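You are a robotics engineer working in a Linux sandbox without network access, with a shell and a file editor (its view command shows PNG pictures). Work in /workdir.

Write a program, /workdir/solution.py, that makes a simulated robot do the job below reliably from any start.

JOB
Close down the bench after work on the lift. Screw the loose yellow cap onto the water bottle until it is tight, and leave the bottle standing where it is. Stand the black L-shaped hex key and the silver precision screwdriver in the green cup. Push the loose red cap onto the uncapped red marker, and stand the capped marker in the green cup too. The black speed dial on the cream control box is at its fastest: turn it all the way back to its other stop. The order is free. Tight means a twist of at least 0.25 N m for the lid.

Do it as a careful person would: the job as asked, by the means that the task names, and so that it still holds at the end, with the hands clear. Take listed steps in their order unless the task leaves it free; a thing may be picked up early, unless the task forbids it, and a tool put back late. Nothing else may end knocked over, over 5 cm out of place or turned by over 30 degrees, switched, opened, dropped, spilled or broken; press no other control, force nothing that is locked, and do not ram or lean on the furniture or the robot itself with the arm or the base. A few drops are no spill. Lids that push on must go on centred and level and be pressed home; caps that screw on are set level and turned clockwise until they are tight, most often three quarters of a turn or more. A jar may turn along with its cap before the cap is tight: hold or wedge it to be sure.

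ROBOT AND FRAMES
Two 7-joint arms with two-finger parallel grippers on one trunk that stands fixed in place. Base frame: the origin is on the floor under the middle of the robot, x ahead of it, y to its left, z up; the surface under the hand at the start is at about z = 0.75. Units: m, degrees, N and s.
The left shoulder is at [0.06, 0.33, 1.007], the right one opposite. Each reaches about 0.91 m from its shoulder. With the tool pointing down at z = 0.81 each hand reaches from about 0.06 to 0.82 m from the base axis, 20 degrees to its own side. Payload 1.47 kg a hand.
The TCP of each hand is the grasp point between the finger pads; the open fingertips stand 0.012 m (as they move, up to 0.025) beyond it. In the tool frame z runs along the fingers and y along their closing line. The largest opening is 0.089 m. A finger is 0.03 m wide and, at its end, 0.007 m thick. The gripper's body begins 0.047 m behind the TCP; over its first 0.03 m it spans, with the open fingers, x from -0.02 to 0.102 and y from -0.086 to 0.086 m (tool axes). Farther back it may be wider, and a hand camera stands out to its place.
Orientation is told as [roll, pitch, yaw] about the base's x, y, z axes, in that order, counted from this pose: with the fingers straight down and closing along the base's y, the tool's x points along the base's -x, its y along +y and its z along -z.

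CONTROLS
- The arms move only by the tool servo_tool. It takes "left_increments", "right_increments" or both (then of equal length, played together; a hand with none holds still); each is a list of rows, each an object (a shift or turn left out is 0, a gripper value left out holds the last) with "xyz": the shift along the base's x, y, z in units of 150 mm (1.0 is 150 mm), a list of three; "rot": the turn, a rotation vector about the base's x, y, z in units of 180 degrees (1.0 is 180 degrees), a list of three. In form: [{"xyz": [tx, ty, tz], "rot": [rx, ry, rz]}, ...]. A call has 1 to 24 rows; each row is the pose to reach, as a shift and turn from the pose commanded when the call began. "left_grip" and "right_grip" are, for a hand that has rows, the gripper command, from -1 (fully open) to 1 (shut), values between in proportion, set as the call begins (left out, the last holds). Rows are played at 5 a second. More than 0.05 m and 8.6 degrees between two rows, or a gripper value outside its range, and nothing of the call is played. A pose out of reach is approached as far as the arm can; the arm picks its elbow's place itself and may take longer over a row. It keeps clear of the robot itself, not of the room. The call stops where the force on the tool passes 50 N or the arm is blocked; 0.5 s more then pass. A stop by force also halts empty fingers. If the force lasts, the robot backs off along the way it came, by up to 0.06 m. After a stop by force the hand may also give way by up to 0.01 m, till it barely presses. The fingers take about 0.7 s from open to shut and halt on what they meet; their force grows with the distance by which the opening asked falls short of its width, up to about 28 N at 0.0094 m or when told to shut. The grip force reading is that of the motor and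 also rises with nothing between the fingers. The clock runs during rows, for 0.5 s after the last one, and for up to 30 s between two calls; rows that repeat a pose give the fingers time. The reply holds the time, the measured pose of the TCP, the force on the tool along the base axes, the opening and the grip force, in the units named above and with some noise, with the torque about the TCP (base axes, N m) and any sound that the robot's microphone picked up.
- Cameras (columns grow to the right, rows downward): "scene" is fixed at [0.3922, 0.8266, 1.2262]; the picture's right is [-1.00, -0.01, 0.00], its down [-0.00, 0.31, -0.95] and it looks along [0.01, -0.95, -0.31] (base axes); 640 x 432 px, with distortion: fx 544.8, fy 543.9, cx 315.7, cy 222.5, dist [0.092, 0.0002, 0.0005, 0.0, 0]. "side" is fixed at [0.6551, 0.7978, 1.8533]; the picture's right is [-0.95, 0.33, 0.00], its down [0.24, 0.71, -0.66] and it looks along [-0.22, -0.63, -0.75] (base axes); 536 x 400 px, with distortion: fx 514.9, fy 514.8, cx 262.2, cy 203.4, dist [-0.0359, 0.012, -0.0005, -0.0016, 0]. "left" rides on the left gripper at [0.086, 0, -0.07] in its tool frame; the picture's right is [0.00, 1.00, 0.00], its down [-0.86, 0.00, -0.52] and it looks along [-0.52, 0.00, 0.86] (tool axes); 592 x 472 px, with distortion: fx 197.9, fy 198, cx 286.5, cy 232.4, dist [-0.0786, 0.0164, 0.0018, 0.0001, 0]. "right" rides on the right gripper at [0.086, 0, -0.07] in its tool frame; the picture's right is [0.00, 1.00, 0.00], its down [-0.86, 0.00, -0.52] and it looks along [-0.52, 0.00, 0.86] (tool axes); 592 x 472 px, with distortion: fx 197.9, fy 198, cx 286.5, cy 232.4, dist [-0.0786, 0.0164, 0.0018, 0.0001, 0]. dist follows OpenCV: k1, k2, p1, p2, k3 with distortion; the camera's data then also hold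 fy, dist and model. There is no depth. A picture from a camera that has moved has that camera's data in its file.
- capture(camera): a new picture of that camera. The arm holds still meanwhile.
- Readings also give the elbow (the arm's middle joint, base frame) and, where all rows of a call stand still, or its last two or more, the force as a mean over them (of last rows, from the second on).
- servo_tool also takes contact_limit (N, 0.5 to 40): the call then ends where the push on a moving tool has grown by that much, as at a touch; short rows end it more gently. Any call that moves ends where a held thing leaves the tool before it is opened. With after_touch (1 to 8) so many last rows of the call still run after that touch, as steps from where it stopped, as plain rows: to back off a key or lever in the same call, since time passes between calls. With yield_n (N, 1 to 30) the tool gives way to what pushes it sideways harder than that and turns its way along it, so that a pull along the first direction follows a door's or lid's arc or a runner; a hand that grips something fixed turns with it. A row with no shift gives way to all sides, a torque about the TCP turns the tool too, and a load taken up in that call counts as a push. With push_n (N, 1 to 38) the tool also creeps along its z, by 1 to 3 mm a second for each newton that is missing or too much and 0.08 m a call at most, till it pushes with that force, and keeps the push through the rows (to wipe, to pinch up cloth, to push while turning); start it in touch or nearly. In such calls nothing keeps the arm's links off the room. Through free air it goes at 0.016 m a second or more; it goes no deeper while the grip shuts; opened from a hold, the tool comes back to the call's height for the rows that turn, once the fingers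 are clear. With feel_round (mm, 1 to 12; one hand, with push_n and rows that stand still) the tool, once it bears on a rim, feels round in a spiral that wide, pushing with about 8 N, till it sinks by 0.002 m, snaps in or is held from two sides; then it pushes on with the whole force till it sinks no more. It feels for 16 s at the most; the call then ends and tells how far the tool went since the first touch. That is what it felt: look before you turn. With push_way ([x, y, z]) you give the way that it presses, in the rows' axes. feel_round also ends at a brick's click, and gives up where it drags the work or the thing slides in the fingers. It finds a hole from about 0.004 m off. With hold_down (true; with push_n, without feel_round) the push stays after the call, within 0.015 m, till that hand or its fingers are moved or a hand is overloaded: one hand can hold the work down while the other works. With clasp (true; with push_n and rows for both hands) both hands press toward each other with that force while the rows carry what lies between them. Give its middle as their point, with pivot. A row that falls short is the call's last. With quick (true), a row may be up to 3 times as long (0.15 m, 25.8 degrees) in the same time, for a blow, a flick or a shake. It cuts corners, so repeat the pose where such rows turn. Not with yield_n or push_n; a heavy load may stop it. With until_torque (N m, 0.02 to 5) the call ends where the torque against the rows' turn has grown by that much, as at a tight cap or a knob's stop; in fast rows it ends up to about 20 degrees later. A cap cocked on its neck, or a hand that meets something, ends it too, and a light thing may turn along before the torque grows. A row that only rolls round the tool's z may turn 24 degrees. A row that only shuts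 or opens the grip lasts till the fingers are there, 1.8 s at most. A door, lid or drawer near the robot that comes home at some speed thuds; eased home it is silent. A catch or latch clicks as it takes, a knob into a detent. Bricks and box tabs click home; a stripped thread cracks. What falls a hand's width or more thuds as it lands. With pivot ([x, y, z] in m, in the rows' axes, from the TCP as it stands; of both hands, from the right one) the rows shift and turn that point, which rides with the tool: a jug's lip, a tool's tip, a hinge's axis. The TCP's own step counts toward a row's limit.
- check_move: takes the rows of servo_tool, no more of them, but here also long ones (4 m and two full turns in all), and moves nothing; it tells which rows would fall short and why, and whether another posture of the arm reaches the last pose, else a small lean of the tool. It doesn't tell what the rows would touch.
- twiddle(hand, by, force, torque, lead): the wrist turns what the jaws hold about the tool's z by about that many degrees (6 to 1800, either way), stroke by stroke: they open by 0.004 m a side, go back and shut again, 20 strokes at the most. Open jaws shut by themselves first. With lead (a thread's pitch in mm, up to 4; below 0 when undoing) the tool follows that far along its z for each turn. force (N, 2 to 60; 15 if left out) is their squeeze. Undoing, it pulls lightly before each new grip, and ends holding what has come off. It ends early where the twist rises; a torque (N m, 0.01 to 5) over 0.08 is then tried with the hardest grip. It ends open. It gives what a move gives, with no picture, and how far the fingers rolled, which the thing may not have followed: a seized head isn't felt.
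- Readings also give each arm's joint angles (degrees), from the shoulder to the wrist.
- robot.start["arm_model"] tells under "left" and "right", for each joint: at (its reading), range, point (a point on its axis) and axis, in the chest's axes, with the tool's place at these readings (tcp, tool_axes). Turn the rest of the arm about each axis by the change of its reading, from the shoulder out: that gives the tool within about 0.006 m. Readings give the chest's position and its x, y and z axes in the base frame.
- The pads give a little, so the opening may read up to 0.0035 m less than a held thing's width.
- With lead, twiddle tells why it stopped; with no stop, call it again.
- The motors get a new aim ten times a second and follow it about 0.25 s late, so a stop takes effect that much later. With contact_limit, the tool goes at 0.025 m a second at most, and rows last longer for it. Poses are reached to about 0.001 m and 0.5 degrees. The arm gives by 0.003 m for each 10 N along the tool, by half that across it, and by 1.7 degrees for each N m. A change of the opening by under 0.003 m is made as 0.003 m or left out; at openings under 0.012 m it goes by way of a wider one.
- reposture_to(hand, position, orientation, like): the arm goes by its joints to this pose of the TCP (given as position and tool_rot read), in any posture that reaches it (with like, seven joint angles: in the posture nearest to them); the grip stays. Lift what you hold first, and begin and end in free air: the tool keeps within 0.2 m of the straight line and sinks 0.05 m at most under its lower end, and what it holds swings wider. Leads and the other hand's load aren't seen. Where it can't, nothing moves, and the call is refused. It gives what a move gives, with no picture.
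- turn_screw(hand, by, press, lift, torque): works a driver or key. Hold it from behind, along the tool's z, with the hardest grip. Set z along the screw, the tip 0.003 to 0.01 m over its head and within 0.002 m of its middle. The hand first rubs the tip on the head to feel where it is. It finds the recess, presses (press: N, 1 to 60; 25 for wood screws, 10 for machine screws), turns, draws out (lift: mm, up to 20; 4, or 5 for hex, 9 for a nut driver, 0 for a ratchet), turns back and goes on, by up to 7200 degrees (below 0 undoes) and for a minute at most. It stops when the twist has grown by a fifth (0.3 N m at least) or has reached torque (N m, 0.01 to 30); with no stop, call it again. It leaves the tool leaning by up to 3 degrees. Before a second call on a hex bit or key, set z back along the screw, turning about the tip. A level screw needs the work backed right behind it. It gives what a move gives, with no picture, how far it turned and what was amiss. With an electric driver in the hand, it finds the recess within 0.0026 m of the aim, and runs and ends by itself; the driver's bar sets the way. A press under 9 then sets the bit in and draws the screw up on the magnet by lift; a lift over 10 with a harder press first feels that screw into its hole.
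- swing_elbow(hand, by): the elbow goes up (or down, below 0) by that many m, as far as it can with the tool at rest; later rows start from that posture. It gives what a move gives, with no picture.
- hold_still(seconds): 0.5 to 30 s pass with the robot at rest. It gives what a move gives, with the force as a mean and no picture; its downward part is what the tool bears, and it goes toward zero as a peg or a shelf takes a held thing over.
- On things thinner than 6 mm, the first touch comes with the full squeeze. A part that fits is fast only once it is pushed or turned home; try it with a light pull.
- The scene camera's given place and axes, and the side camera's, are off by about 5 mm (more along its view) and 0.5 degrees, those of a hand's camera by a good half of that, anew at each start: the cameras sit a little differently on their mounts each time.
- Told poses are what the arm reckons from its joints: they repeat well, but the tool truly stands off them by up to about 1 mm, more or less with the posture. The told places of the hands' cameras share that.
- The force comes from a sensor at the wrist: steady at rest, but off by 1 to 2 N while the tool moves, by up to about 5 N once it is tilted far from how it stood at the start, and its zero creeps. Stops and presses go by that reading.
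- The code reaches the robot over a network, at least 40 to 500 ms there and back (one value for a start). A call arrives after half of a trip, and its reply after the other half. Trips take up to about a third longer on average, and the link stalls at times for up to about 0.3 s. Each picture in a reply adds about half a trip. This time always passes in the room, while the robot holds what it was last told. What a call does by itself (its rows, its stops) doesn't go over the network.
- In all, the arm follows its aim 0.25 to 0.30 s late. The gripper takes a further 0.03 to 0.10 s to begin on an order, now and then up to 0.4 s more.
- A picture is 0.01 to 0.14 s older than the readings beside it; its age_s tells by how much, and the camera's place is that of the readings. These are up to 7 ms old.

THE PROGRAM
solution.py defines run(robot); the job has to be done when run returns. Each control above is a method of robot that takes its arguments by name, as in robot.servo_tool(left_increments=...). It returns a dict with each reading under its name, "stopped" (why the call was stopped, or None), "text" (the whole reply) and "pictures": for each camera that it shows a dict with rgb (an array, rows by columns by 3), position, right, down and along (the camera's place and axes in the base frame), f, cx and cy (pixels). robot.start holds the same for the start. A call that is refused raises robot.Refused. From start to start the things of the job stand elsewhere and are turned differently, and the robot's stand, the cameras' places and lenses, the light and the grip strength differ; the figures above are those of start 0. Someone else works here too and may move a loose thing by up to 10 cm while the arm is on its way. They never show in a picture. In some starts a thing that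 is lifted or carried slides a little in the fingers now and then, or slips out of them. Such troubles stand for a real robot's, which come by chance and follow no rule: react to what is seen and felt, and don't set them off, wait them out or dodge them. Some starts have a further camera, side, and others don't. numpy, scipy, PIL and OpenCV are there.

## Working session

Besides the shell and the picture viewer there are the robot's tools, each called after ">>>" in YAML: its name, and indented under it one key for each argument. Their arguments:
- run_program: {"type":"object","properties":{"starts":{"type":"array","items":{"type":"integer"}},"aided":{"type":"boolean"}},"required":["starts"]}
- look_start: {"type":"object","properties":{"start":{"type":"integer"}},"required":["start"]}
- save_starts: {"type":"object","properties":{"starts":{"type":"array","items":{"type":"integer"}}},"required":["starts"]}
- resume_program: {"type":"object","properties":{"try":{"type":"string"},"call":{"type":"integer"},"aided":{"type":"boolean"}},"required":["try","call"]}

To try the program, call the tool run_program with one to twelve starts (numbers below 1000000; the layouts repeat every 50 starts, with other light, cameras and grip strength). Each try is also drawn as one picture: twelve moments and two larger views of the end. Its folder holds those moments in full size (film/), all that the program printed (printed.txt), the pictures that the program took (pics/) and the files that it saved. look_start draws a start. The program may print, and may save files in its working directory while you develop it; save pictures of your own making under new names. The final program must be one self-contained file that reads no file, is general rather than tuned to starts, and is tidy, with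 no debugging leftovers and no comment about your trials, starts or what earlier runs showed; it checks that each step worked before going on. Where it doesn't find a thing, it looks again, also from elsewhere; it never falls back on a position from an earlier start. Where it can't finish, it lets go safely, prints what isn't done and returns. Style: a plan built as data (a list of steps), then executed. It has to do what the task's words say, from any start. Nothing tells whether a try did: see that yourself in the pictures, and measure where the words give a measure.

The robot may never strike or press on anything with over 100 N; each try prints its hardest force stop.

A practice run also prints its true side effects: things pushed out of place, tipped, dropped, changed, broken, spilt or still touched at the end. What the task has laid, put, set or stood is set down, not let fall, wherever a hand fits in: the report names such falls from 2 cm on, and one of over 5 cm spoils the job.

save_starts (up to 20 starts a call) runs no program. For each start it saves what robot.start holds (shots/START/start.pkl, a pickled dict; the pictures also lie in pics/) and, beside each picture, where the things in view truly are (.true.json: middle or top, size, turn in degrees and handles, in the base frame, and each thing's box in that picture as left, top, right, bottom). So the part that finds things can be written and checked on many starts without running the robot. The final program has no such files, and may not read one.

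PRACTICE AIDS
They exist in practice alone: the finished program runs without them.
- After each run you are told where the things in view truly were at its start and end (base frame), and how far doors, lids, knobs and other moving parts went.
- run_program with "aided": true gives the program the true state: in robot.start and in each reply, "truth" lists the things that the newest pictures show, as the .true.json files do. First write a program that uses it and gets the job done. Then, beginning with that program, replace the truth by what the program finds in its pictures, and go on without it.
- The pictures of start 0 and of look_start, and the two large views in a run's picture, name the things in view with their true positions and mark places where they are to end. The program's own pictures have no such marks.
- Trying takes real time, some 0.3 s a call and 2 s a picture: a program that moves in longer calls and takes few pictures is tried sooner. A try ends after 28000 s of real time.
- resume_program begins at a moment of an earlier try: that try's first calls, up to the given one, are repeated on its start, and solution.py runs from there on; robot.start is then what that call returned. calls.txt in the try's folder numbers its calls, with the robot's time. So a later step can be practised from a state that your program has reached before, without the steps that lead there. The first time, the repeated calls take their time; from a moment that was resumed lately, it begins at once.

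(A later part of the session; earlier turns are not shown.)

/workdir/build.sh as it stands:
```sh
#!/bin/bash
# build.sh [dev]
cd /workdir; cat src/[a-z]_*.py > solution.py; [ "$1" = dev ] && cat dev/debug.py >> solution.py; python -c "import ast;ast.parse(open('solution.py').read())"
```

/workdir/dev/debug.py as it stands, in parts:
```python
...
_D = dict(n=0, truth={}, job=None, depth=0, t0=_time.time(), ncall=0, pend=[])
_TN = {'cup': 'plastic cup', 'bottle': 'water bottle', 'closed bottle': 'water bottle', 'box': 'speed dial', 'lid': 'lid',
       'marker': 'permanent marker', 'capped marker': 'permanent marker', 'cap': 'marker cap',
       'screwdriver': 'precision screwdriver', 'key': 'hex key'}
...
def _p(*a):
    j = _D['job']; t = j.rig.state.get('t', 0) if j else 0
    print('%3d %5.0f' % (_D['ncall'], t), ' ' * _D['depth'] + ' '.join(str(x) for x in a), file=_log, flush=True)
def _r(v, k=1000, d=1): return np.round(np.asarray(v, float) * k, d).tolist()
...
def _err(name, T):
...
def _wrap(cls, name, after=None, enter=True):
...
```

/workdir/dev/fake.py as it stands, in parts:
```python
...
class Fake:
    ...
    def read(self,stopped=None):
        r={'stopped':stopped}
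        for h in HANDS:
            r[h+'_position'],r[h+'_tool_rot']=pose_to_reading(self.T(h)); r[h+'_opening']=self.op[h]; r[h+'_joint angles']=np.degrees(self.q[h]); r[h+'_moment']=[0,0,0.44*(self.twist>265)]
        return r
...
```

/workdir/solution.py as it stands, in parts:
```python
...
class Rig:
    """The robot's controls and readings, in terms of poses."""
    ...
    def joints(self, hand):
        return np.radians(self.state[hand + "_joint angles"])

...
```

```bash
cd /workdir; sed -n 290,560p src/g_job.py
```

```text
    def look_at_cap(self, marker_hand, cap_hand):
        """Looks at marker and cap with both hands; gives their poses."""
        views = [self.look(marker_hand), self.look(cap_hand)]
        for hand, name in ((marker_hand, "marker"), (cap_hand, "cap")):
            if self.refit_load(hand, views) < 0.7 * SHAPES[name].least_match:
                raise Trouble(f"the {name} is not to be seen in the hand")
        return self.carried(marker_hand), self.carried(cap_hand)

    def aim_cap(self, marker_hand, cap_hand, gap):
        """Holds the cap in line with the marker, its mouth that far before the tip; tells how far off it was."""
        marker, cap = self.look_at_cap(marker_hand, cap_hand)
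        aimed = frame(at(marker, (0, 0, MARKER_LENGTH + gap)), marker[:3, 2], cap[:3, 0])
        self.line(cap_hand, aimed @ np.linalg.inv(self.held[cap_hand][1]), step=0.01)
        return np.linalg.norm(np.cross((aimed - cap)[:3, 3], marker[:3, 2]))

    def push_cap(self, marker_hand, cap_hand):
        """Slides the cap over the tip and presses it; True if it has gone home."""
        way = -self.carried(marker_hand)[:3, 2]
        self.rig.heard = ""
        self.shift(cap_hand, 0.04 * way, step=0.003, contact_limit=3.0)
        self.press(cap_hand, way, 22.0, feel_round=4.0)
        marker, cap = self.look_at_cap(marker_hand, cap_hand)
        gap = (np.linalg.inv(marker) @ cap)[2, 3] - BARREL_END
        return gap < (0.007 if "snap" in self.rig.heard else 0.001)

    def cap_marker(self):
        places = {name: self.poses()[name] if self.carrier(name) else self.locate(name) for name in ("marker", "cap")}
        cap_hand = self.carrier("cap") or OTHER.get(self.carrier("marker")) or (
            "left" if places["cap"][1, 3] > places["marker"][1, 3] else "right")
        marker_hand = OTHER[cap_hand]
        for name, hand in (("marker", marker_hand), ("cap", cap_hand)):
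            if not self.carrier(name):
                self.take(name, [hand])
        markers, caps, axes = self.meetings(marker_hand, cap_hand)
        if len(markers):
            self.make_way(cap_hand, markers[0, :3, 3])
        k = self.go(marker_hand, markers)
        if k is None or self.go(cap_hand, shifted(caps[[k]], 0.06 * axes[k]), onward=lambda _: caps[[k]]) is None:
            raise Trouble("found no way to bring cap and marker together")
        for _ in range(3):
            for gap in (0.01, 0.005, 0.005):
                if self.aim_cap(marker_hand, cap_hand, gap) < 0.001 and gap < 0.01:
                    break
            if self.push_cap(marker_hand, cap_hand):
                return self.keep_capped_marker(marker_hand, cap_hand)
            self.shift(cap_hand, 0.045 * self.carried(marker_hand)[:3, 2], step=0.01)
        raise Trouble("the cap does not go home")

    def keep_capped_marker(self, marker_hand, cap_hand):
        """Lets go with the hand that has the worse way to the cup."""
        grips = {marker_hand: self.held[marker_hand][1], cap_hand: self.held[cap_hand][1] @ pose(-BARREL_END * Z)}
        merits = {hand: self.cup_merit("capped marker", hand, grips[hand]) for hand in HANDS if "cup" in self.things}
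        keeper = max(HANDS, key=lambda hand: max(merits.get(hand, 0.0), -10.0) + (hand == cap_hand))
        self.join("marker", "cap", "capped marker")
        self.held = {keeper: ("capped marker", grips[keeper])}
        self.release(OTHER[keeper], 0.02)
        self.line(OTHER[keeper], self.rig.pose(OTHER[keeper]) @ pose(-0.06 * Z), step=0.02)

    # ---- the cup

    def stances_in_cup(self, name, upward, count, gaps, spread):
        """Poses, in the cup's frame, of the thing standing on its floor and leaning toward its wall."""
        shape, random = SHAPES[name], self.random
        length, radius = shape.outline[:, 2].max(), WIDTHS[name] / 2
        foot = length if upward < 0 else 0.0
        reach = min(length, CUP_HEIGHT - CUP_FLOOR)
        wall = CUP_FOOT + (CUP_RIM - CUP_FOOT) * reach / CUP_HEIGHT - radius - random.uniform(*gaps, count)
        feet = heading(random.uniform(0, 360, count)) * spread * np.sqrt(random.random((count, 1)))
        axes = heading(random.uniform(0, 360, count)) * wall[:, None] + reach * Z - feet
        T = frame(feet, upward * axes, X) @ turn(Z, random.uniform(0, 360, count)) @ pose(-foot * Z)
        return shifted(T, Z * (CUP_FLOOR - apply(T, shape.outline)[..., 2].min(-1, keepdims=True)))

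    def cup_spots(self, name, grip, short):
        """Poses, in the cup's frame, in which the thing and the hand keep clear of its wall, and their merits."""
        shape, hand = SHAPES[name], gripper_spheres(WIDTHS[name] + 0.01)
        upward = 1.0 if np.linalg.inv(grip)[2, 3] > shape.middle[2] else -1.0
        spots = shifted(self.stances_in_cup(name, upward, 4000, (0.0045, 0.025), 0.02), short * Z)
        tilt = np.degrees(np.arccos(abs(spots[:, 2, 2])))
        room = inside_cup(moved_spheres(spots, shape.spheres[::2]))
        fits = (tilt > 4) & (tilt < 22) & (room > 0.003)
        spots, room, tools = spots[fits], room[fits], spots[fits] @ np.linalg.inv(grip)
        gaps = from_cup_wall(moved_spheres(tools, hand))
        merits = 150 * np.minimum(gaps, 0.012) + 60 * np.minimum(room, 0.007) - tools[:, 2, 2] - 0.03 * tilt[fits]
        best = best_first(np.where(gaps > 0.004, merits + self.random.random(len(gaps)), -np.inf), 40)
        spots = (turn(Z, self.random.uniform(0, 15, (len(best), 1)) + np.arange(0, 360, 15)) @ spots[best, None])
        spots, merits = spots.reshape(-1, 4, 4), np.repeat(-0.03 * tilt[fits][best], 24) - 150 * short
        for other, T in self.in_cup.items():
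            inside = moved_spheres(T, SHAPES[other].spheres[::2])
            spheres, inside = moved_spheres(spots, shape.spheres[::2]), inside[inside[:, 2] > 0.012]
            gaps = np.min([least_gap(spheres + (0, 0, rise, 0), inside) for rise in np.arange(0, 0.14, 0.02)], 0)
            merits += 150 * np.minimum(gaps, 0.008) - 2 * (gaps < 0.001)
        return spots, merits

    def cup_goals(self, name, hand, grip):
        """Tool poses that stand the thing in the cup, or as nearly as the hand fits in, and the merit of each."""
        cup, space = self.locate("cup"), self.space(hand, [name, "marker", "cap", OTHER[hand]], WIDTHS[name] + 0.01, False)
        for short in (0.0, 0.01, 0.035)[:2 + bool(self.in_cup and name == "key")]:
            spots, merits = self.cup_spots(name, grip, short)
            goals = cup @ spots @ np.linalg.inv(grip)
            merits += space.merits(goals)
            usable = np.isfinite(merits)
            merits[usable] += 0.3 * space.merits(shifted(goals[usable], self.cup_lift() * Z))
            if np.isfinite(merits).any():
                break
        return goals, merits

    def cup_merit(self, name, hand, grip):
        return self.cup_goals(name, hand, grip)[1].max(initial=-np.inf)

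    def cup_lift(self):
        """From how far above its place a thing is lowered."""
        tops = [apply(T, SHAPES[name].outline)[:, 2].max() for name, T in self.in_cup.items()]
        return 0.018 + max([CUP_HEIGHT] + tops)

    def aim_over_cup(self, hand, second_look):
        """Brings the load over the cup and looks at both; gives the tool pose that stands it, or None."""
        name, lift = self.held[hand][0], self.cup_lift() * Z
        for _ in range(4):
            goals, merits = self.cup_goals(name, hand, self.held[hand][1])
            goals = goals[best_first(merits, 18)[::3]]
            hovers = shifted(goals, lift)
            self.make_way(OTHER[hand], self.things["cup"][:3, 3])
            k = self.go(hand, hovers, onward=lambda k: between(hovers[k], goals[k]))
            if k is None:
                return None
            spot = np.linalg.inv(self.things["cup"]) @ goals[k] @ self.held[hand][1]
            views = [self.look(hand)]
            self.notice_changes(views, "cup")
            if (second_look or self.refit_load(hand, views, "cup") < 0.5) and OTHER[hand] not in self.held:
                view = self.watch(OTHER[hand], at(self.carried(hand), SHAPES[name].middle), (25, 60), (0.14, 0.28),
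                                  lambda sights: 2.5 * abs(sights @ goals[k, :3, 1]))
                views += [view] if view else []
                self.refit_load(hand, views, "cup")
            if self.refit("cup", views) is not None:
                goal = self.things["cup"] @ spot @ np.linalg.inv(self.held[hand][1])
                room = self.space(hand, opening=WIDTHS[name] + 0.01, loaded=False).hand_gaps(goal)
                if room > 0.002 and np.linalg.norm((goal - goals[k])[:3, 3]) < 0.02:
                    self.line(hand, shifted(goal, lift), step=0.02)
                    return goal
        raise Trouble("could not take aim at the cup")

    def stand_in_cup(self, name):
        if name in self.missing():
            self.survey()
            if name in self.missing():
                return self.check_in_cup(name, "left", None)
        for tries in range(4):
            hand = self.carrier(name) or self.take(name, HANDS, lambda hand, grip: self.cup_merit(name, hand, grip))
            goal = self.aim_over_cup(hand, second_look=tries > 0)
            if goal is None:
                self.set_down(hand)
                continue
            hover, cup = self.rig.pose(hand), self.things["cup"]
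            if not self.line(hand, shifted(goal, 0.015 * Z), step=0.005, contact_limit=3.0):
                self.line(hand, shifted(goal, -0.004 * Z), step=0.0015, contact_limit=2.0)
            foot = apply(self.carried(hand), SHAPES[name].outline)[:, 2].min() - TABLE - CUP_FLOOR
            arrived = foot < 0.016 or self.rig.pose(hand)[2, 3] < goal[2, 3] + 0.002
            if arrived and match_of(SHAPES["cup"], cup, self.without_others([self.look(hand)], "cup")) > 0.4:
                spot = self.in_cup[name] = np.linalg.inv(cup) @ self.carried(hand)
                self.release(hand, 0.01)
                self.line(hand, hover, step=0.02)
                return self.check_in_cup(name, hand, spot)
            self.line(hand, hover, step=0.02)
        raise Trouble(f"the {name} does not go down into the cup")

    def find_in_cup(self, name, views, spot):
        """The thing's pose in the cup's frame, or None if the views don't show it there."""
        shape, cup = SHAPES[name], self.things["cup"]
        wall = apply(cup, SHAPES["cup"].outline)
        views = self.without_others(views, name, "cup")
        for view in views:
            view.seen = view.seen & (1 - view.cover([wall]) | view.cover([wall[len(wall) // 2:]]))
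        tried = np.concatenate([cup @ self.stances_in_cup(name, upward, 100, (0.0, 0.002), CUP_FOOT - 0.004)
                                for upward in ((1, -1) if spot is None else [np.sign(spot[2, 2])])])
        starts = sorted(tried, key=lambda T: -match_of(shape, T, views, 2.5))[:2] + ([] if spot is None else [cup @ spot])
        spins = (0.1 * X, 0.1 * Y) if shape.round else (0.1 * X, 0.1 * Y, 0.5 * Z)
        fits = [refine(shape, T, views, (0.005 * X, 0.005 * Y), spins) for T in starts]
        match, T = max(((match_of(shape, T, views), T) for T in fits), key=lambda pair: pair[0])
        return np.linalg.inv(cup) @ T if match > 0.25 else None

    def check_in_cup(self, name, hand, spot):
        """Looks into the cup for a thing that was let go at that spot in it, or that fell nobody knows where."""
        mouth = at(self.locate("cup"), (0, 0, CUP_HEIGHT))
        self.make_way(OTHER[hand], mouth)
        view = self.watch(hand, mouth, (10, 35), (0.09, 0.16), lambda sights: -8 * sights[:, 2]) or self.look(hand)
        cup = self.refit("cup", [view])
        found = None if cup is None else self.find_in_cup(name, [view], spot)
        if found is not None:
            self.in_cup[name] = found
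            return
        self.in_cup.pop(name, None)
        self.survey()
        if name in self.things or spot is None:
            raise Trouble(f"the {name} is not in the cup")
        self.in_cup[name] = spot

    # ---- between the steps

    def recover(self):
        """Opens the fingers that carry nothing and lets go of the bottle."""
        for hand in HANDS:
            if hand not in self.held and hand != self.holder and self.rig.opening(hand) < 0.04:
                self.release(hand)
        if self.holder and not self.carrier("lid"):
            self.lid_on_neck()
        self.free_bottle()

    def let_go(self):
        for hand in list(self.held):
            self.set_down(hand)

    def withdraw(self):
        for hand in HANDS:
            self.park(hand)


@dataclass
class Step:
    title: str
    action: str
    arguments: tuple = ()
    after: str = ""


PLAN = [
    Step("screw the lid onto the bottle", "close_bottle"),
    Step("turn the speed dial to slow", "turn_dial"),
    Step("stand the hex key in the cup", "stand_in_cup", ("key",)),
    Step("push the cap onto the marker", "cap_marker"),
    Step("stand the marker in the cup", "stand_in_cup", ("capped marker",), after="push the cap onto the marker"),
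    Step("stand the screwdriver in the cup", "stand_in_cup", ("screwdriver",)),
]


def attempt(title, action, *arguments):
    try:
        action(*arguments)
        return True
    except Trouble as trouble:
        print(f"{title}: {trouble}")
        return False


def run(robot):
    job, done = Job(robot), set()
    attempt("look over the bench", job.survey)
    for step in PLAN * 2:
        if step.title in done or (step.after and step.after not in done):
            continue
        for _ in range(4):
            if attempt(step.title, getattr(job, step.action), *step.arguments):
                done.add(step.title)
                break
            attempt("get free", job.recover)
        else:
            attempt("let go", job.let_go)
    attempt("withdraw", job.withdraw)
    for step in PLAN:
        print(("done: " if step.title in done else "NOT done: ") + step.title)
```

```bash
cd /workdir; cat dev/debug.py; cat dev/fake.py; cat dev/t2.py; cat dev/off.py; cat dev/exp_head.py
```

```text
# ================================================================ DEV ONLY
import pickle as _pk, time as _time, functools as _ft, traceback as _tb
_D = dict(n=0, truth={}, job=None, depth=0, t0=_time.time(), ncall=0, pend=[])
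_TN = {'cup': 'plastic cup', 'bottle': 'water bottle', 'closed bottle': 'water bottle', 'box': 'speed dial', 'lid': 'lid',
       'marker': 'permanent marker', 'capped marker': 'permanent marker', 'cap': 'marker cap',
       'screwdriver': 'precision screwdriver', 'key': 'hex key'}
_log = open('log.txt', 'w')
def _p(*a):
    j = _D['job']; t = j.rig.state.get('t', 0) if j else 0
    print('%3d %5.0f' % (_D['ncall'], t), ' ' * _D['depth'] + ' '.join(str(x) for x in a), file=_log, flush=True)
def _r(v, k=1000, d=1): return np.round(np.asarray(v, float) * k, d).tolist()
def _centre(name, T):
    if name == 'box': return at(T, (0, -0.0027, 0.054))
    if name == 'capped marker': return at(T, (0, 0, 0.059))
    if name in ('bottle', 'closed bottle'): return at(T, (0, 0, 0.1065))
    return at(T, SHAPES[name].middle)
def _err(name, T):
    t = _D['truth'].get(_TN[name])
    if T is None: return 'None (true %s)' % (t and t['centre'])
    s = 'at %s' % _r(_centre(name, T), 1000, 0)
    if t:
        s += ' err %s' % _r(_centre(name, T) - t['centre'])
        if name == 'box': s += ' head %.1f dialyaw %s' % (bearing(T[:3, 0]), t.get('now'))
        elif SHAPES[name].has_heading(T) and abs(T[2, 2]) < 0.3:
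            s += ' dyaw %.1f' % ((bearing(T[:3, 2]) - t['yaw'] - {'key': 180, 'screwdriver': 0}.get(name, 90) + 180) % 360 - 180)
        else: s += ' tilt %.0f/%s' % (np.degrees(np.arccos(min(1, abs(T[2, 2])))), t.get('tilt'))
    return s
def _flush():
    j = _D['job']
    for n, view in _D['pend']:
        im = cv2.resize(view.rgb.astype(np.uint8)[..., ::-1], None, fx=2, fy=2, interpolation=cv2.INTER_CUBIC)
        for name, T in j.poses().items():
            for piece in pieces_of(name, T):
                if view.depth(piece).min() > 0.01:
                    h = cv2.convexHull(np.round(np.clip(view.project(piece) * 2 + 0.5, -4000, 4000) * 16).astype(np.int32))
                    cv2.polylines(im, [h], True, (255, 0, 255), 1, cv2.LINE_AA, 4)
        cv2.imwrite('o%03d.jpg' % n, im, [cv2.IMWRITE_JPEG_QUALITY, 85])
    _D['pend'] = []
_call = Rig.call
def _call2(self, name, **k):
    if name != 'capture' and _D['job'] and _D['pend']: _flush()
    before = {h: self.pose(h) for h in HANDS}
    _D['ncall'] += 1
    r = _call(self, name, **k)
    for t in r.get('truth', []) if name == 'capture' else []: _D['truth'][t['name']] = t
    if name == 'servo_tool':
        h = 'left' if 'left_increments' in k else 'right'
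        opts = {a: b for a, b in k.items() if 'increments' not in a}
        if r['stopped'] or r.get('heard') or 'out of reach' in r['text'] or set(opts) - {'contact_limit', h + '_grip'} or opts.get(h + '_grip') == 1:
            _p('  .', h[0], len(k[h + '_increments']), 'rows', {a: np.round(b, 2).tolist() for a, b in opts.items()}, '->', _r(self.pose(h)[:3, 3]), 'op', _r(self.opening(h)),
               'F', r[h + '_ft_force'], 'M', r[h + '_moment'], str(r['stopped'])[:40], r.get('heard', ''), [str(v)[:110] for a, v in r.items() if 'out of reach' in a])
    return r
Rig.call = _call2
def _wrap(cls, name, after=None, enter=True):
    f = getattr(cls, name)
    def w(s, *a, **k):
        _D['job'] = s
        if enter: _p(name, *[x for x in a if isinstance(x, (str, float))])
        _D['depth'] += enter
        try: r = f(s, *a, **k)
        except Trouble as e:
            if enter: _p('TROUBLE', e)
            raise
        finally: _D['depth'] -= enter
        if after: after(s, r, *a)
        return r
    setattr(cls, name, w)
_stance = Bench.stance
def _stance2(s, hand, picture):
    r = _stance(s, hand, picture); n = picture['n'] = _D['ncall'] + (900 if _D['ncall'] == 0 and hand == 'right' else 0)
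    d = {k: v for k, v in s.__dict__.items() if k not in ('rig', 'first_pictures', 'first_stances', 'spots')}
    _pk.dump(dict(job=d, state={k: v for k, v in s.rig.state.items() if k not in ('pictures', 'text')}, stance=r, truth=dict(_D['truth'])), open('s%03d.pkl' % n, 'wb'))
    return r
Bench.stance = _stance2
_wrap(Bench, 'view', lambda s, v, h, p, *a: _D['pend'].append((p['n'], v)), False)
def _after_survey(s, r):
    for n in s.loose: _p('  found', n, _err(n, s.poses().get(n)))
    _p('  clutter', len(s.clutter), 'top', np.round(s.top, 2).tolist()); _pk.dump(s.clutter, open('clutter.pkl', 'wb'))
_wrap(Bench, 'survey', _after_survey)
_wrap(Bench, 'refit', lambda s, r, n, v: _p('refit', n, _err(n, r)), False)
_wrap(Job, 'refit_bottle', lambda s, r, v: _p('neck', _err('bottle', r)), False)
_wrap(Bench, 'refit_load', lambda s, r, h, *a: _p('load', s.held[h][0], 'match %.2f' % r, _err(s.held[h][0], s.carried(h)), 'grip', _r(s.held[h][1][:3, 3]), _r(s.held[h][1][:3, 2], 1, 2)), False)
_wrap(Bench, 'go', lambda s, r, h, g, *a: r is None and _p('NO ROUTE', h, len(g)), False)
_wrap(Job, 'read_dial', lambda s, r, h: _p('dial', r, s.dial), False)
_wrap(Job, 'aim_cap', lambda s, r, *a: _p('aim moved %.1f' % (1e3 * r)), False)
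_wrap(Job, 'find_in_cup', lambda s, r, n, *a: _p('in cup', n, _err(n, None if r is None else s.things['cup'] @ r)), False)
_wrap(Job, 'screw_lid', lambda s, r, h: _p('sunk', r))
for _n in ('take', 'close_in', 'set_down', 'close_bottle', 'hold_bottle', 'seat_lid', 'turn_dial', 'cap_marker', 'push_cap', 'keep_capped_marker',
           'stand_in_cup', 'aim_over_cup', 'check_in_cup', 'recover', 'let_go', 'withdraw'):
    if hasattr(Job, _n): _wrap(Job, _n)
_run = run
def run(robot):
    try: _run(robot)
    except Exception:
        _p(_tb.format_exc()); print(_tb.format_exc()[-900:])
    _flush(); _p('END wall %.0f cpu %.0f' % (_time.time() - _D['t0'], _time.process_time()))
"""Kinematic stand-in for the robot, with true poses in place of pictures: tests the planning only."""
import sys,pickle,json,glob,time,traceback
exec(''.join(open(f).read() for f in sorted(glob.glob('src/[a-z]_*.py'))))
S0=pickle.load(open('shots/0/start.pkl','rb'))
def truth_of(i):
    th={}
    for f in glob.glob(f'shots/{i}/pics/*.true.json'):
        for t in json.load(open(f))['things']: th[t['name']]=t
    return th
def lay(n,c,y,rest=0):
    c=np.array([c[0],c[1],0.]); R=SHAPES[n].rests[rest]
    if n=='key':
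        T=shifted(turn(Z,y+180)@R,c+0.045*heading(y)-0.0155*heading(y+90))
        return T if rest or T[:3,0]@heading(y+90)>0 else lay(n,c,y,1)
    if n=='marker': return shifted(turn(Z,y+90)@R,c-0.059*heading(y+90))
    if n=='screwdriver': return shifted(turn(Z,y)@R,c-0.083*heading(y))
    if n=='box': return shifted(turn(Z,6.)@R,c+(0,0.0027,0))
    return shifted(R,c)
def layout(i):
    rng=np.random.default_rng(i)
    if i<30:
        th=truth_of(i); off=np.array(th['marker cap']['centre'][:2])-(0.37,0.261)
    else: off=np.array([rng.choice([-.05,0,.05]),rng.choice([0,-.05,-.1])])
    W={n:lay(n,np.array(p)+off,-90) for n,p in dict(marker=(.449,.1),cap=(.37,.261),lid=(.65,-.1),box=(.742,.097)).items()}
    clutter=np.concatenate([block('',(x+off[0]-.024,x+off[0]+.024),(y+off[1]-.024,y+off[1]+.024),(TABLE+.015,TABLE+h)).spheres[:,:3] for x,y,h in((.65,.3,.075),(.73,.315,.09),(.81,.3,.11))])
    if i<30:
        for n,t in dict(cup='plastic cup',bottle='water bottle',key='hex key',screwdriver='precision screwdriver').items(): W[n]=lay(n,th[t]['centre'],th[t]['yaw'])
    else:
        for n,(x0,x1,y0,y1),g in(('bottle',(.36,.58,-.22,.24),.03),('cup',(.4,.6,-.1,.35),.026),('key',(.34,.58,.02,.52),.025),('screwdriver',(.35,.6,-.38,-.08),.025)):
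            while True:
                T=lay(n,rng.uniform((x0,y0),(x1,y1))+off,rng.uniform(-180,180))
                pts=np.concatenate([apply(V,SHAPES[m].spheres[:,:3]) for m,V in W.items()]+[clutter])[:,:2]
                if cKDTree(pts).query(apply(T,SHAPES[n].spheres[:,:3])[:,:2])[0].min()>g+0.008: break
            W[n]=T
    return W,clutter
class Fake:
    class Refused(Exception): pass
    def __init__(self):
        self.start=dict(S0); self.arms={h:Arm(S0,h) for h in HANDS}; self.q={h:np.radians(S0[h+'_joint angles']) for h in HANDS}
        self.op={h:FULL_OPEN for h in HANDS}; self.n=self.rows=0; self.width=0; self.twist=0; self.start.update(self.read()); self.worst=0
    def T(self,h): return self.arms[h].forward(self.q[h][None])[0][0]
    def read(self,stopped=None):
        r={'stopped':stopped}
        for h in HANDS:
            r[h+'_position'],r[h+'_tool_rot']=pose_to_reading(self.T(h)); r[h+'_opening']=self.op[h]; r[h+'_joint angles']=np.degrees(self.q[h]); r[h+'_moment']=[0,0,0.44*(self.twist>265)]
        return r
    def capture(self,camera): return {'pictures':S0['pictures']}
    def hold_still(self,seconds): return self.read()
    def reposture_to(self,hand,position,orientation,like): self.q[hand]=np.radians(like); self.jumps=getattr(self,'jumps',0)+1; return self.read()
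    def servo_tool(self,**k):
        self.n+=1; h='left' if 'left_increments' in k else 'right'; T0=last=self.T(h); arm=self.arms[h]
        if h+'_grip' in k: self.op[h]=(1-k[h+'_grip'])/2*FULL_OPEN or self.width
        for row in k[h+'_increments']:
            T=pose(T0[:3,3]+0.15*np.array(row['xyz']),Rotation.from_rotvec(np.pi*np.array(row['rot'])).as_matrix()@T0[:3,:3]); self.rows+=1
            a,b=difference(last,T); assert np.linalg.norm(a)<0.05 and np.degrees(np.linalg.norm(b))<8.6,('row too long',a,b); last=T
            q,e=arm.approach(self.q[h][None],T[None],4); self.q[h]=np.clip(q[0],arm.low,arm.high)
            err=np.linalg.norm(difference(self.T(h),T)[0])+.3*np.linalg.norm(difference(self.T(h),T)[1])
            if err>0.003 and not self.worst: self.worst=1; print('   SHORT',h,np.degrees(q[0]).round(),[f.name for f in traceback.extract_stack()[3:-2]])
            if 'push_n' in k and 'until_torque' in k:
                self.twist+=8
                if self.twist>265: return self.read('torque')
        return self.read()
def stub(robot,W,clutter,log):
    def survey(s):
        if s.top is None:
            s.first_views=None; s.lookout_stances(LOOKOUTS[0]); s.lookout_stances(LOOKOUTS[1]); s.top=np.array([(W['cap'][0,3]-.07,-1),(1.2,-1),(1.2,1),(W['cap'][0,3]-.07,1)]); s.things=dict(W); s.clutter=clutter
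    Bench.survey=survey; Bench.stance=lambda s,h,p:None; Bench.look=lambda s,h:1; Bench.refit=lambda s,n,v,*a:s.things[n]; Bench.notice_changes=lambda *a:0
    Bench.refit_load=lambda *a:1.0; Job.refit_bottle=lambda s,v:s.things['bottle']; Bench.without_others=lambda s,v,*a:v
    Job.lid_on_neck=lambda s:s.things.get('lid'); Job.sits_well=lambda s,T:True
    def rd(s,h): s.nd=getattr(s,'nd',0)+1; s.dial=s.dial if s.nd<2 else 35; return True
    Job.read_dial=rd; robot.start['heard']='snap'; Job.push_cap=lambda s,m,c:s.shift(c,-0.034*s.carried(m)[:3,2]) or True; Job.find_in_cup=lambda s,n,v,h:h
    g=globals(); g['match_of']=lambda *a:1.0; g['refine']=lambda sh,T,*a,**k:T
    def wrap(cls,name,before=None,after=None):
        f=ORIG.setdefault(name,getattr(cls,name))
        def w(s,*a,**k):
            if before: before(s,*a)
            r=f(s,*a,**k)
            if after: after(s,r,*a)
            return r
        setattr(cls,name,w)
    def setw(w): robot.width=w
    wrap(Handler,'close_in',lambda s,h,n,g:setw(WIDTHS[n]),lambda s,r,h,n,g:log.append('%s:%s%d/%.0f'%(n[:4],h[0],np.degrees(np.arccos(min(1,-s.rig.pose(h)[2,2]))),1e3*s.space(h,[n]).hand_gaps(s.rig.pose(h)))))
    wrap(Job,'hold_bottle',lambda *a:setw(0.062),lambda s,r,h:log.append('hold:%s%d'%(h[0],bearing(s.rig.pose(h)[:3,2]))))
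    wrap(Job,'grip_lid',lambda *a:setw(0.032),lambda *a:log.append('+')); wrap(Handler,'set_down',lambda s,h,*a:log.append('RELAY'))
    wrap(Job,'dial_strokes',None,lambda s,r,h:len(r[0]) and log.append('dial:%s%d,%d'%(h[0],np.degrees(np.arccos(-r[0][0,0,2,2])),r[2][0])))
    wrap(Job,'aim_over_cup',None,lambda s,r,h,*a:r is not None and log.append('cup:%s%d/%.0f'%(h[0],np.degrees(np.arccos(-r[2,2])),1e3*s.space(h,loaded=False,opening=s.rig.opening(h)+.01).hand_gaps(r))))
    wrap(Bench,'watch',None,lambda s,r,*a:r is None and log.append('NOWATCH'))
ORIG={}
if __name__=='__main__':
    import io,contextlib
    for i in eval(sys.argv[1]):
        W,clutter=layout(i); robot=Fake(); log=[]; stub(robot,W,clutter,log); t0=time.time(); out=io.StringIO()
        with contextlib.redirect_stdout(out): run(robot)
        print(i,'%.0fs %dc %dr %dj'%(time.time()-t0,robot.n,robot.rows,getattr(robot,'jumps',0)),' '.join(log))
        for l in dict.fromkeys(out.getvalue().splitlines()):
            if not l.startswith('done'): print('    ',l)
        sys.stdout.flush()
exec(open('dev/fake.py').read().split("if __name__")[0])
i=int(sys.argv[1]); W,clutter=layout(i); robot=Fake(); log=[]; stub(robot,W,clutter,log)
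go=Bench.go; cnt=[0]
def go2(s,h,goals,*a,**k):
    q=np.degrees(s.rig.joints(h)).round(); r=go(s,h,goals,*a,**k)
    print([f.name for f in traceback.extract_stack()[-4:-1] if f.name!='w'][-1],h,r,len(goals),q.astype(int).tolist(),'->',np.degrees(s.rig.joints(h)).round().astype(int).tolist() if r is not None else np.degrees(s.rig.arms[h].solve(goals)[0][:2]).round().tolist() if len(goals) else '')
    if r is None:
        cnt[0]+=1
        if cnt[0]>int(sys.argv[2]): sys.exit()
    return r
Bench.go=go2
run(robot)
"""Offline: rebuild the job and its views from the pickles of a dev run."""
import sys,pickle,json,glob,time
exec(''.join(open(f).read() for f in sorted(glob.glob('src/[a-z]_*.py'))))
exec(open('dev/exp_head.py').read())
def load(f): return pickle.load(open(f,'rb'))
S0=load('shots/0/start.pkl')
def rundir(r): return glob.glob('runs/%03d_*'%r)[0]
def job_at(r,*ns):
    """job as it was at the last of the looks, and the views"""
    ds=[load(rundir(r)+'/s%03d.pkl'%n) for n in ns]; d=ds[-1]
    class R: start={**S0,**d['state']}
    job=Job(R); job.__dict__.update(d['job']); job.rig.state.update(d['state'])
    job.truth={}
    for x in ds: job.truth.update(x['truth'])
    def st(s):
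        if len(s)==5: return s
        h,pic,T,p=s; return (h,pic,T,p[:7],p[7:]) if h=='left' else (h,pic,T,p[7:14],p[:7]+p[14:])
    return job,[job.view(*st(x['stance'])) for x in ds]
def centre(name,T):
    if name=='box': return at(T,(0,-0.0027,0.054))
    if name=='capped marker': return at(T,(0,0,0.059))
    if 'bottle' in name or name=='neck': return at(T,(0,0,0.1065))
    return at(T,SHAPES[name].middle)
_TN.update({'capped marker':'permanent marker','closed bottle':'water bottle','neck':'water bottle'})
def err(job,name,T):
    t=job.truth.get(_TN[name]); return None if t is None or T is None else mm(centre(name,T)-t['centre'])
def cue_image(v):
    m=v.cues(); im=np.zeros(v.rgb.shape,np.float32)
    for k,c in(('steel',(110,110,110)),('pale',(145,145,145)),('red',(0,0,255)),('yellow',(0,255,255)),('green',(0,200,0)),('blue',(255,60,0))): im+=m[k][...,None]*np.array(c)
    im[v.backed==0]=im[v.backed==0]*0.7+(60,50,0); im[v.seen==0]=im[v.seen==0]*0.5+(80,0,80); return im.clip(0,255).astype(np.uint8)
def tile(v,items,size=380,cue=False,focus=0,pad=25):
    """crop round items[focus] with all items=(name,T) drawn"""
    im=cue_image(v) if cue else v.rgb[...,::-1].astype(np.uint8)
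    p=v.project(apply(items[focus][1],SHAPES[items[focus][0]].outline)); p=np.clip(p,0,v.rgb.shape[1::-1]); c=(p.min(0)+p.max(0))/2; s=np.ptp(p,axis=0).max()+2*pad; k=size/s
    M=np.array([[k,0,size/2-k*c[0]],[0,k,size/2-k*c[1]]]); im=cv2.warpAffine(im,M,(size,size),flags=cv2.INTER_CUBIC)
    for j,(n,T) in enumerate(items):
        for piece in pieces_of(n,T):
            if v.depth(piece).min()>0.01:
                q=v.project(piece)@M[:,:2].T+M[:,2]; cv2.polylines(im,[cv2.convexHull(np.round(np.clip(q,-4000,4000)*16).astype(np.int32))],True,[(255,0,255),(255,255,0),(0,255,0)][j%3],1,cv2.LINE_AA,4)
    return im
def sheet(ims,n=4,out='dev/m.png'):
    ims=list(ims)
    while len(ims)%n: ims.append(ims[0]*0)
    cv2.imwrite(out,np.vstack([np.hstack(ims[k:k+n]) for k in range(0,len(ims),n)]))


def _lay(n,t):
    c=np.array([t['centre'][0],t['centre'][1],0.]); y=t.get('yaw',0); R=SHAPES[n].rests[0]
    if n=='key':
        for R in SHAPES[n].rests:
            T=shifted(turn(Z,y+180)@R,c+0.045*heading(y)-0.0155*heading(y+90))
            if T[:3,0]@heading(y+90)>0: return T
    if n=='marker': return shifted(turn(Z,y+90)@R,c-0.059*heading(y+90))
    if n=='screwdriver': return shifted(turn(Z,y)@R,c-0.083*heading(y))
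    if n=='box': return shifted(turn(Z,6.)@R,c+(0,0.0027,0))
    return shifted(R,c)
_TN = {'cup': 'plastic cup', 'bottle': 'water bottle', 'box': 'speed dial', 'lid': 'lid','marker': 'permanent marker', 'cap': 'marker cap','screwdriver': 'precision screwdriver', 'key': 'hex key'}
def from_truth(job,truth):
    th={t['name']:t for t in truth}
    for n,k in _TN.items():
        if k in th and not job.carrier(n): job.things[n]=_lay(n,th[k])
    return th
def mm(v): return np.round(np.asarray(v)*1000,1).tolist()
```

```bash
cd /workdir; python - <<'E'
s=open('dev/debug.py').read()
s=s.replace("lambda s, r, n, v: _p('refit'","lambda s, r, n, *v: _p('refit'")
s=s.replace("_wrap(Job, 'screw_lid', lambda s, r, h: _p('sunk', r))\n","""_wrap(Job, 'lid_on_neck', lambda s, r: _p('lid on neck', _err('lid', r)), False)
_wrap(Job, 'sits_well', lambda s, r, T: _p('sits', r, _r(T[:3, 3] - s.things['bottle'][:3, 3]), 'tilt %.1f' % np.degrees(np.arccos(min(1, T[2, 2])))), False)
_wrap(Job, 'turn_lid', lambda s, r, h: _p('turned', r, round(s.lid_turn)), False)
_wrap(Job, 'find_mouth', lambda s, r, n, h: _p('mouth', n, _r(s.things[n][:3, 2], 1, 2), _D['truth'].get(_TN[n])))
_wrap(Rig, 'reposture', None, False) if 0 else None
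_hol = hollowness
def hollowness(*a):
    r = _hol(*a); _p('hollowness %.2f' % r); return r
_wrap(Job, 'look_at_cap', lambda s, r, *a: _p('cap in marker frame', _r((np.linalg.inv(r[0]) @ r[1])[:3, 3]), _r((np.linalg.inv(r[0]) @ r[1])[:3, 2], 1, 3)), False)
""")
s=s.replace("_wrap(Rig, 'reposture', None, False) if 0 else None\n","")
s=s.replace("""    return r
Rig.call = _call2""","""    if name == 'reposture_to': _p('  . repost', k['hand'][0], r['stopped'], np.round(np.degrees(self.joints(k['hand'])) - k['like']).tolist())
    return r
Rig.call = _call2""")
s=s.replace("'seat_lid', 'turn_dial'","'seat_lid', 'grip_lid', 'lift_lid', 'turn_dial'")
open('dev/debug.py','w').write(s)
E
./build.sh dev; wc solution.py
```

```text
  2071  12946 111244 solution.py
```

>>> run_program:
  starts: [0,1]
  aided: true

```text
start 0: the program ran to its end; ended at 1027 s after 427 calls; force stops 0; side effects: none; picture: runs/017_start0/film.png
truly, at the start (base frame, m): water bottle middle [0.534, -0.026, 0.856], turned 8.0 degrees; hex key middle [0.342, 0.097, 0.752], turned 86.0 degrees; plastic cup middle [0.439, -0.018, 0.8], turned 14.0 degrees; permanent marker middle [0.449, 0.1, 0.759], turned -90.0 degrees; precision screwdriver middle [0.409, -0.152, 0.759], turned -161.0 degrees; speed dial middle [0.742, 0.097, 0.804], turned to 70.0 degrees (shut 0.0, open 70.0); marker cap middle [0.37, 0.261, 0.773], turned -90.0 degrees; usb stick middle [0.614, -0.017, 0.754], turned -20.0 degrees; lid middle [0.65, -0.1, 0.756], turned -90.0 degrees
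truly, at the end (base frame, m): water bottle middle [0.537, -0.028, 0.856], turned 10.0 degrees; hex key middle [0.442, 0.004, 0.8], turned -2.0 degrees; plastic cup middle [0.446, -0.01, 0.8], turned 12.0 degrees; permanent marker middle [0.431, -0.017, 0.813], turned -16.0 degrees; precision screwdriver middle [0.455, -0.008, 0.837], turned 64.0 degrees; speed dial middle [0.742, 0.097, 0.804], turned to -0.0 degrees (shut 0.0, open 70.0); network plug tab middle [0.434, -0.559, 0.77], turned to -0.0 degrees (shut 0.0, open 14.0); ctrl key middle [0.43, -0.601, 0.774], slid to -0.0 (shut 0.0, open 0.002); network plug middle [0.434, -0.558, 0.762], turned -174.0 degrees; fn key middle [0.432, -0.622, 0.774], slid to -0.0 (shut 0.0, open 0.002); shift key middle [0.449, -0.608, 0.774], slid to -0.0 (shut 0.0, open 0.002); super key middle [0.434, -0.64, 0.774], slid to -0.0 (shut 0.0, open 0.002); caps key middle [0.467, -0.601, 0.774], slid to -0.0 (shut 0.0, open 0.002); z key middle [0.452, -0.638, 0.774], slid to -0.0 (shut 0.0, open 0.002); alt key middle [0.436, -0.659, 0.774], slid to -0.0 (shut 0.0, open 0.002); tab key middle [0.485, -0.597, 0.774], slid to -0.0 (shut 0.0, open 0.002)
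truly, parts that move: speed dial turns from 0 (shut) to 70 (open) degrees: 70 at the start, -0 to 70 on the way, -0 at the end; power switch turns from 0 (shut) to 20 (open) degrees: 20 at the start, 20 to 20 on the way, 20 at the end; down button slides from 0 (shut) to 3 (open) mm: -0 at the start, -0 to -0 on the way, -0 at the end; probe button slides from 0 (shut) to 3 (open) mm: -0 at the start, -0 to -0 on the way, -0 at the end; up button slides from 0 (shut) to 3 (open) mm: -0 at the start, -0 to -0 on the way, -0 at the end; ctrl key slides from 0 (shut) to 2 (open) mm: -0 at the start, -0 to -0 on the way, -0 at the end; backtick key slides from 0 (shut) to 2 (open) mm: -0 at the start, -0 to -0 on the way, -0 at the end; tab key slides from 0 (shut) to 2 (open) mm: -0 at the start, -0 to -0 on the way, -0 at the end
screw the lid onto the bottle: the lid is not on the neck
screw the lid onto the bottle: could not look at the ends of the lid
screw the lid onto the bottle: could not look at the ends of the lid
screw the lid onto the bottle: could not look at the ends of the lid
screw the lid onto the bottle: could not look at the ends of the lid
screw the lid onto the bottle: the lid does not sink onto the neck
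screw the lid onto the bottle: the lid does not sink onto the neck
screw the lid onto the bottle: the lid does not sink onto the neck
NOT done: screw the lid onto the bottle
done: turn the speed dial to slow
done: stand the hex key in the cup
done: push the cap onto the marker
done: stand the marker in the cup
done: stand the screwdriver in the cup

start 1: the program ran to its end; ended at 2086 s after 747 calls; force stops 0; side effects: beaker tipped; beaker was pushed out of place; picture: runs/017_start1/film.png
truly, at the start (base frame, m): water bottle middle [0.403, -0.146, 0.856], turned -78.0 degrees; hex key middle [0.45, 0.377, 0.752], turned -3.0 degrees; plastic cup middle [0.567, -0.152, 0.8], turned -64.0 degrees; permanent marker middle [0.499, 0.0, 0.759], turned -90.0 degrees; precision screwdriver middle [0.374, -0.415, 0.759], turned 106.0 degrees; speed dial middle [0.792, -0.003, 0.804], turned to 70.0 degrees (shut 0.0, open 70.0); marker cap middle [0.42, 0.161, 0.773], turned -90.0 degrees
truly, at the end (base frame, m): water bottle middle [0.4, -0.149, 0.856], turned -79.0 degrees; hex key middle [0.436, 0.452, 0.752], turned -38.0 degrees; plastic cup middle [0.589, -0.097, 0.782], turned -10.0 degrees; permanent marker middle [0.583, -0.057, 0.765], turned -12.0 degrees; precision screwdriver middle [0.606, -0.036, 0.761], turned -103.0 degrees; speed dial middle [0.792, -0.003, 0.804], turned to -0.0 degrees (shut 0.0, open 70.0); network plug tab middle [0.484, -0.659, 0.77], turned to -0.0 degrees (shut 0.0, open 14.0); network plug middle [0.484, -0.658, 0.762], turned -174.0 degrees; ctrl key middle [0.48, -0.701, 0.774], slid to -0.0 (shut 0.0, open 0.002); lid middle [0.4, -0.149, 0.96], turned -165.0 degrees; fn key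 middle [0.482, -0.722, 0.774], slid to -0.0 (shut 0.0, open 0.002); shift key middle [0.499, -0.708, 0.774], slid to -0.0 (shut 0.0, open 0.002); caps key middle [0.517, -0.701, 0.774], slid to -0.0 (shut 0.0, open 0.002); super key middle [0.484, -0.74, 0.774], slid to -0.0 (shut 0.0, open 0.002); tab key middle [0.535, -0.697, 0.774], slid to -0.0 (shut 0.0, open 0.002); z key middle [0.502, -0.738, 0.774], slid to -0.0 (shut 0.0, open 0.002)
truly, parts that move: speed dial turns from 0 (shut) to 70 (open) degrees: 70 at the start, -0 to 70 on the way, -0 at the end; power switch turns from 0 (shut) to 20 (open) degrees: 20 at the start, 20 to 20 on the way, 20 at the end; down button slides from 0 (shut) to 3 (open) mm: -0 at the start, -0 to -0 on the way, -0 at the end; probe button slides from 0 (shut) to 3 (open) mm: -0 at the start, -0 to -0 on the way, -0 at the end; up button slides from 0 (shut) to 3 (open) mm: -0 at the start, -0 to -0 on the way, -0 at the end; cycle button slides from 0 (shut) to 3 (open) mm: -0 at the start, -0 to -0 on the way, -0 at the end; emergency stop slides from 0 (shut) to 7 (open) mm: 0 at the start, 0 to 0 on the way, 0 at the end; network plug tab turns from 0 (shut) to 14 (open) degrees: -0 at the start, -0 to -0 on the way, -0 at the end
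screw the lid onto the bottle: the lid does not sink onto the neck
screw the lid onto the bottle: the lid does not sink onto the neck
screw the lid onto the bottle: the lid does not sink onto the neck
screw the lid onto the bottle: the lid does not sink onto the neck
stand the hex key in the cup: the key slipped from the fingers
stand the hex key in the cup: found no way to pick up the key
stand the hex key in the cup: found no way to pick up the key
stand the hex key in the cup: found no way to pick up the key
push the cap onto the marker: the cap does not go home
stand the hex key in the cup: found no way to pick up the key
stand the hex key in the cup: found no way to pick up the key
stand the hex key in the cup: found no way to pick up the key
stand the hex key in the cup: found no way to pick up the key
done: screw the lid onto the bottle
done: turn the speed dial to slow
NOT done: stand the hex key in the cup
done: push the cap onto the marker
done: stand the marker in the cup
done: stand the screwdriver in the cup
```

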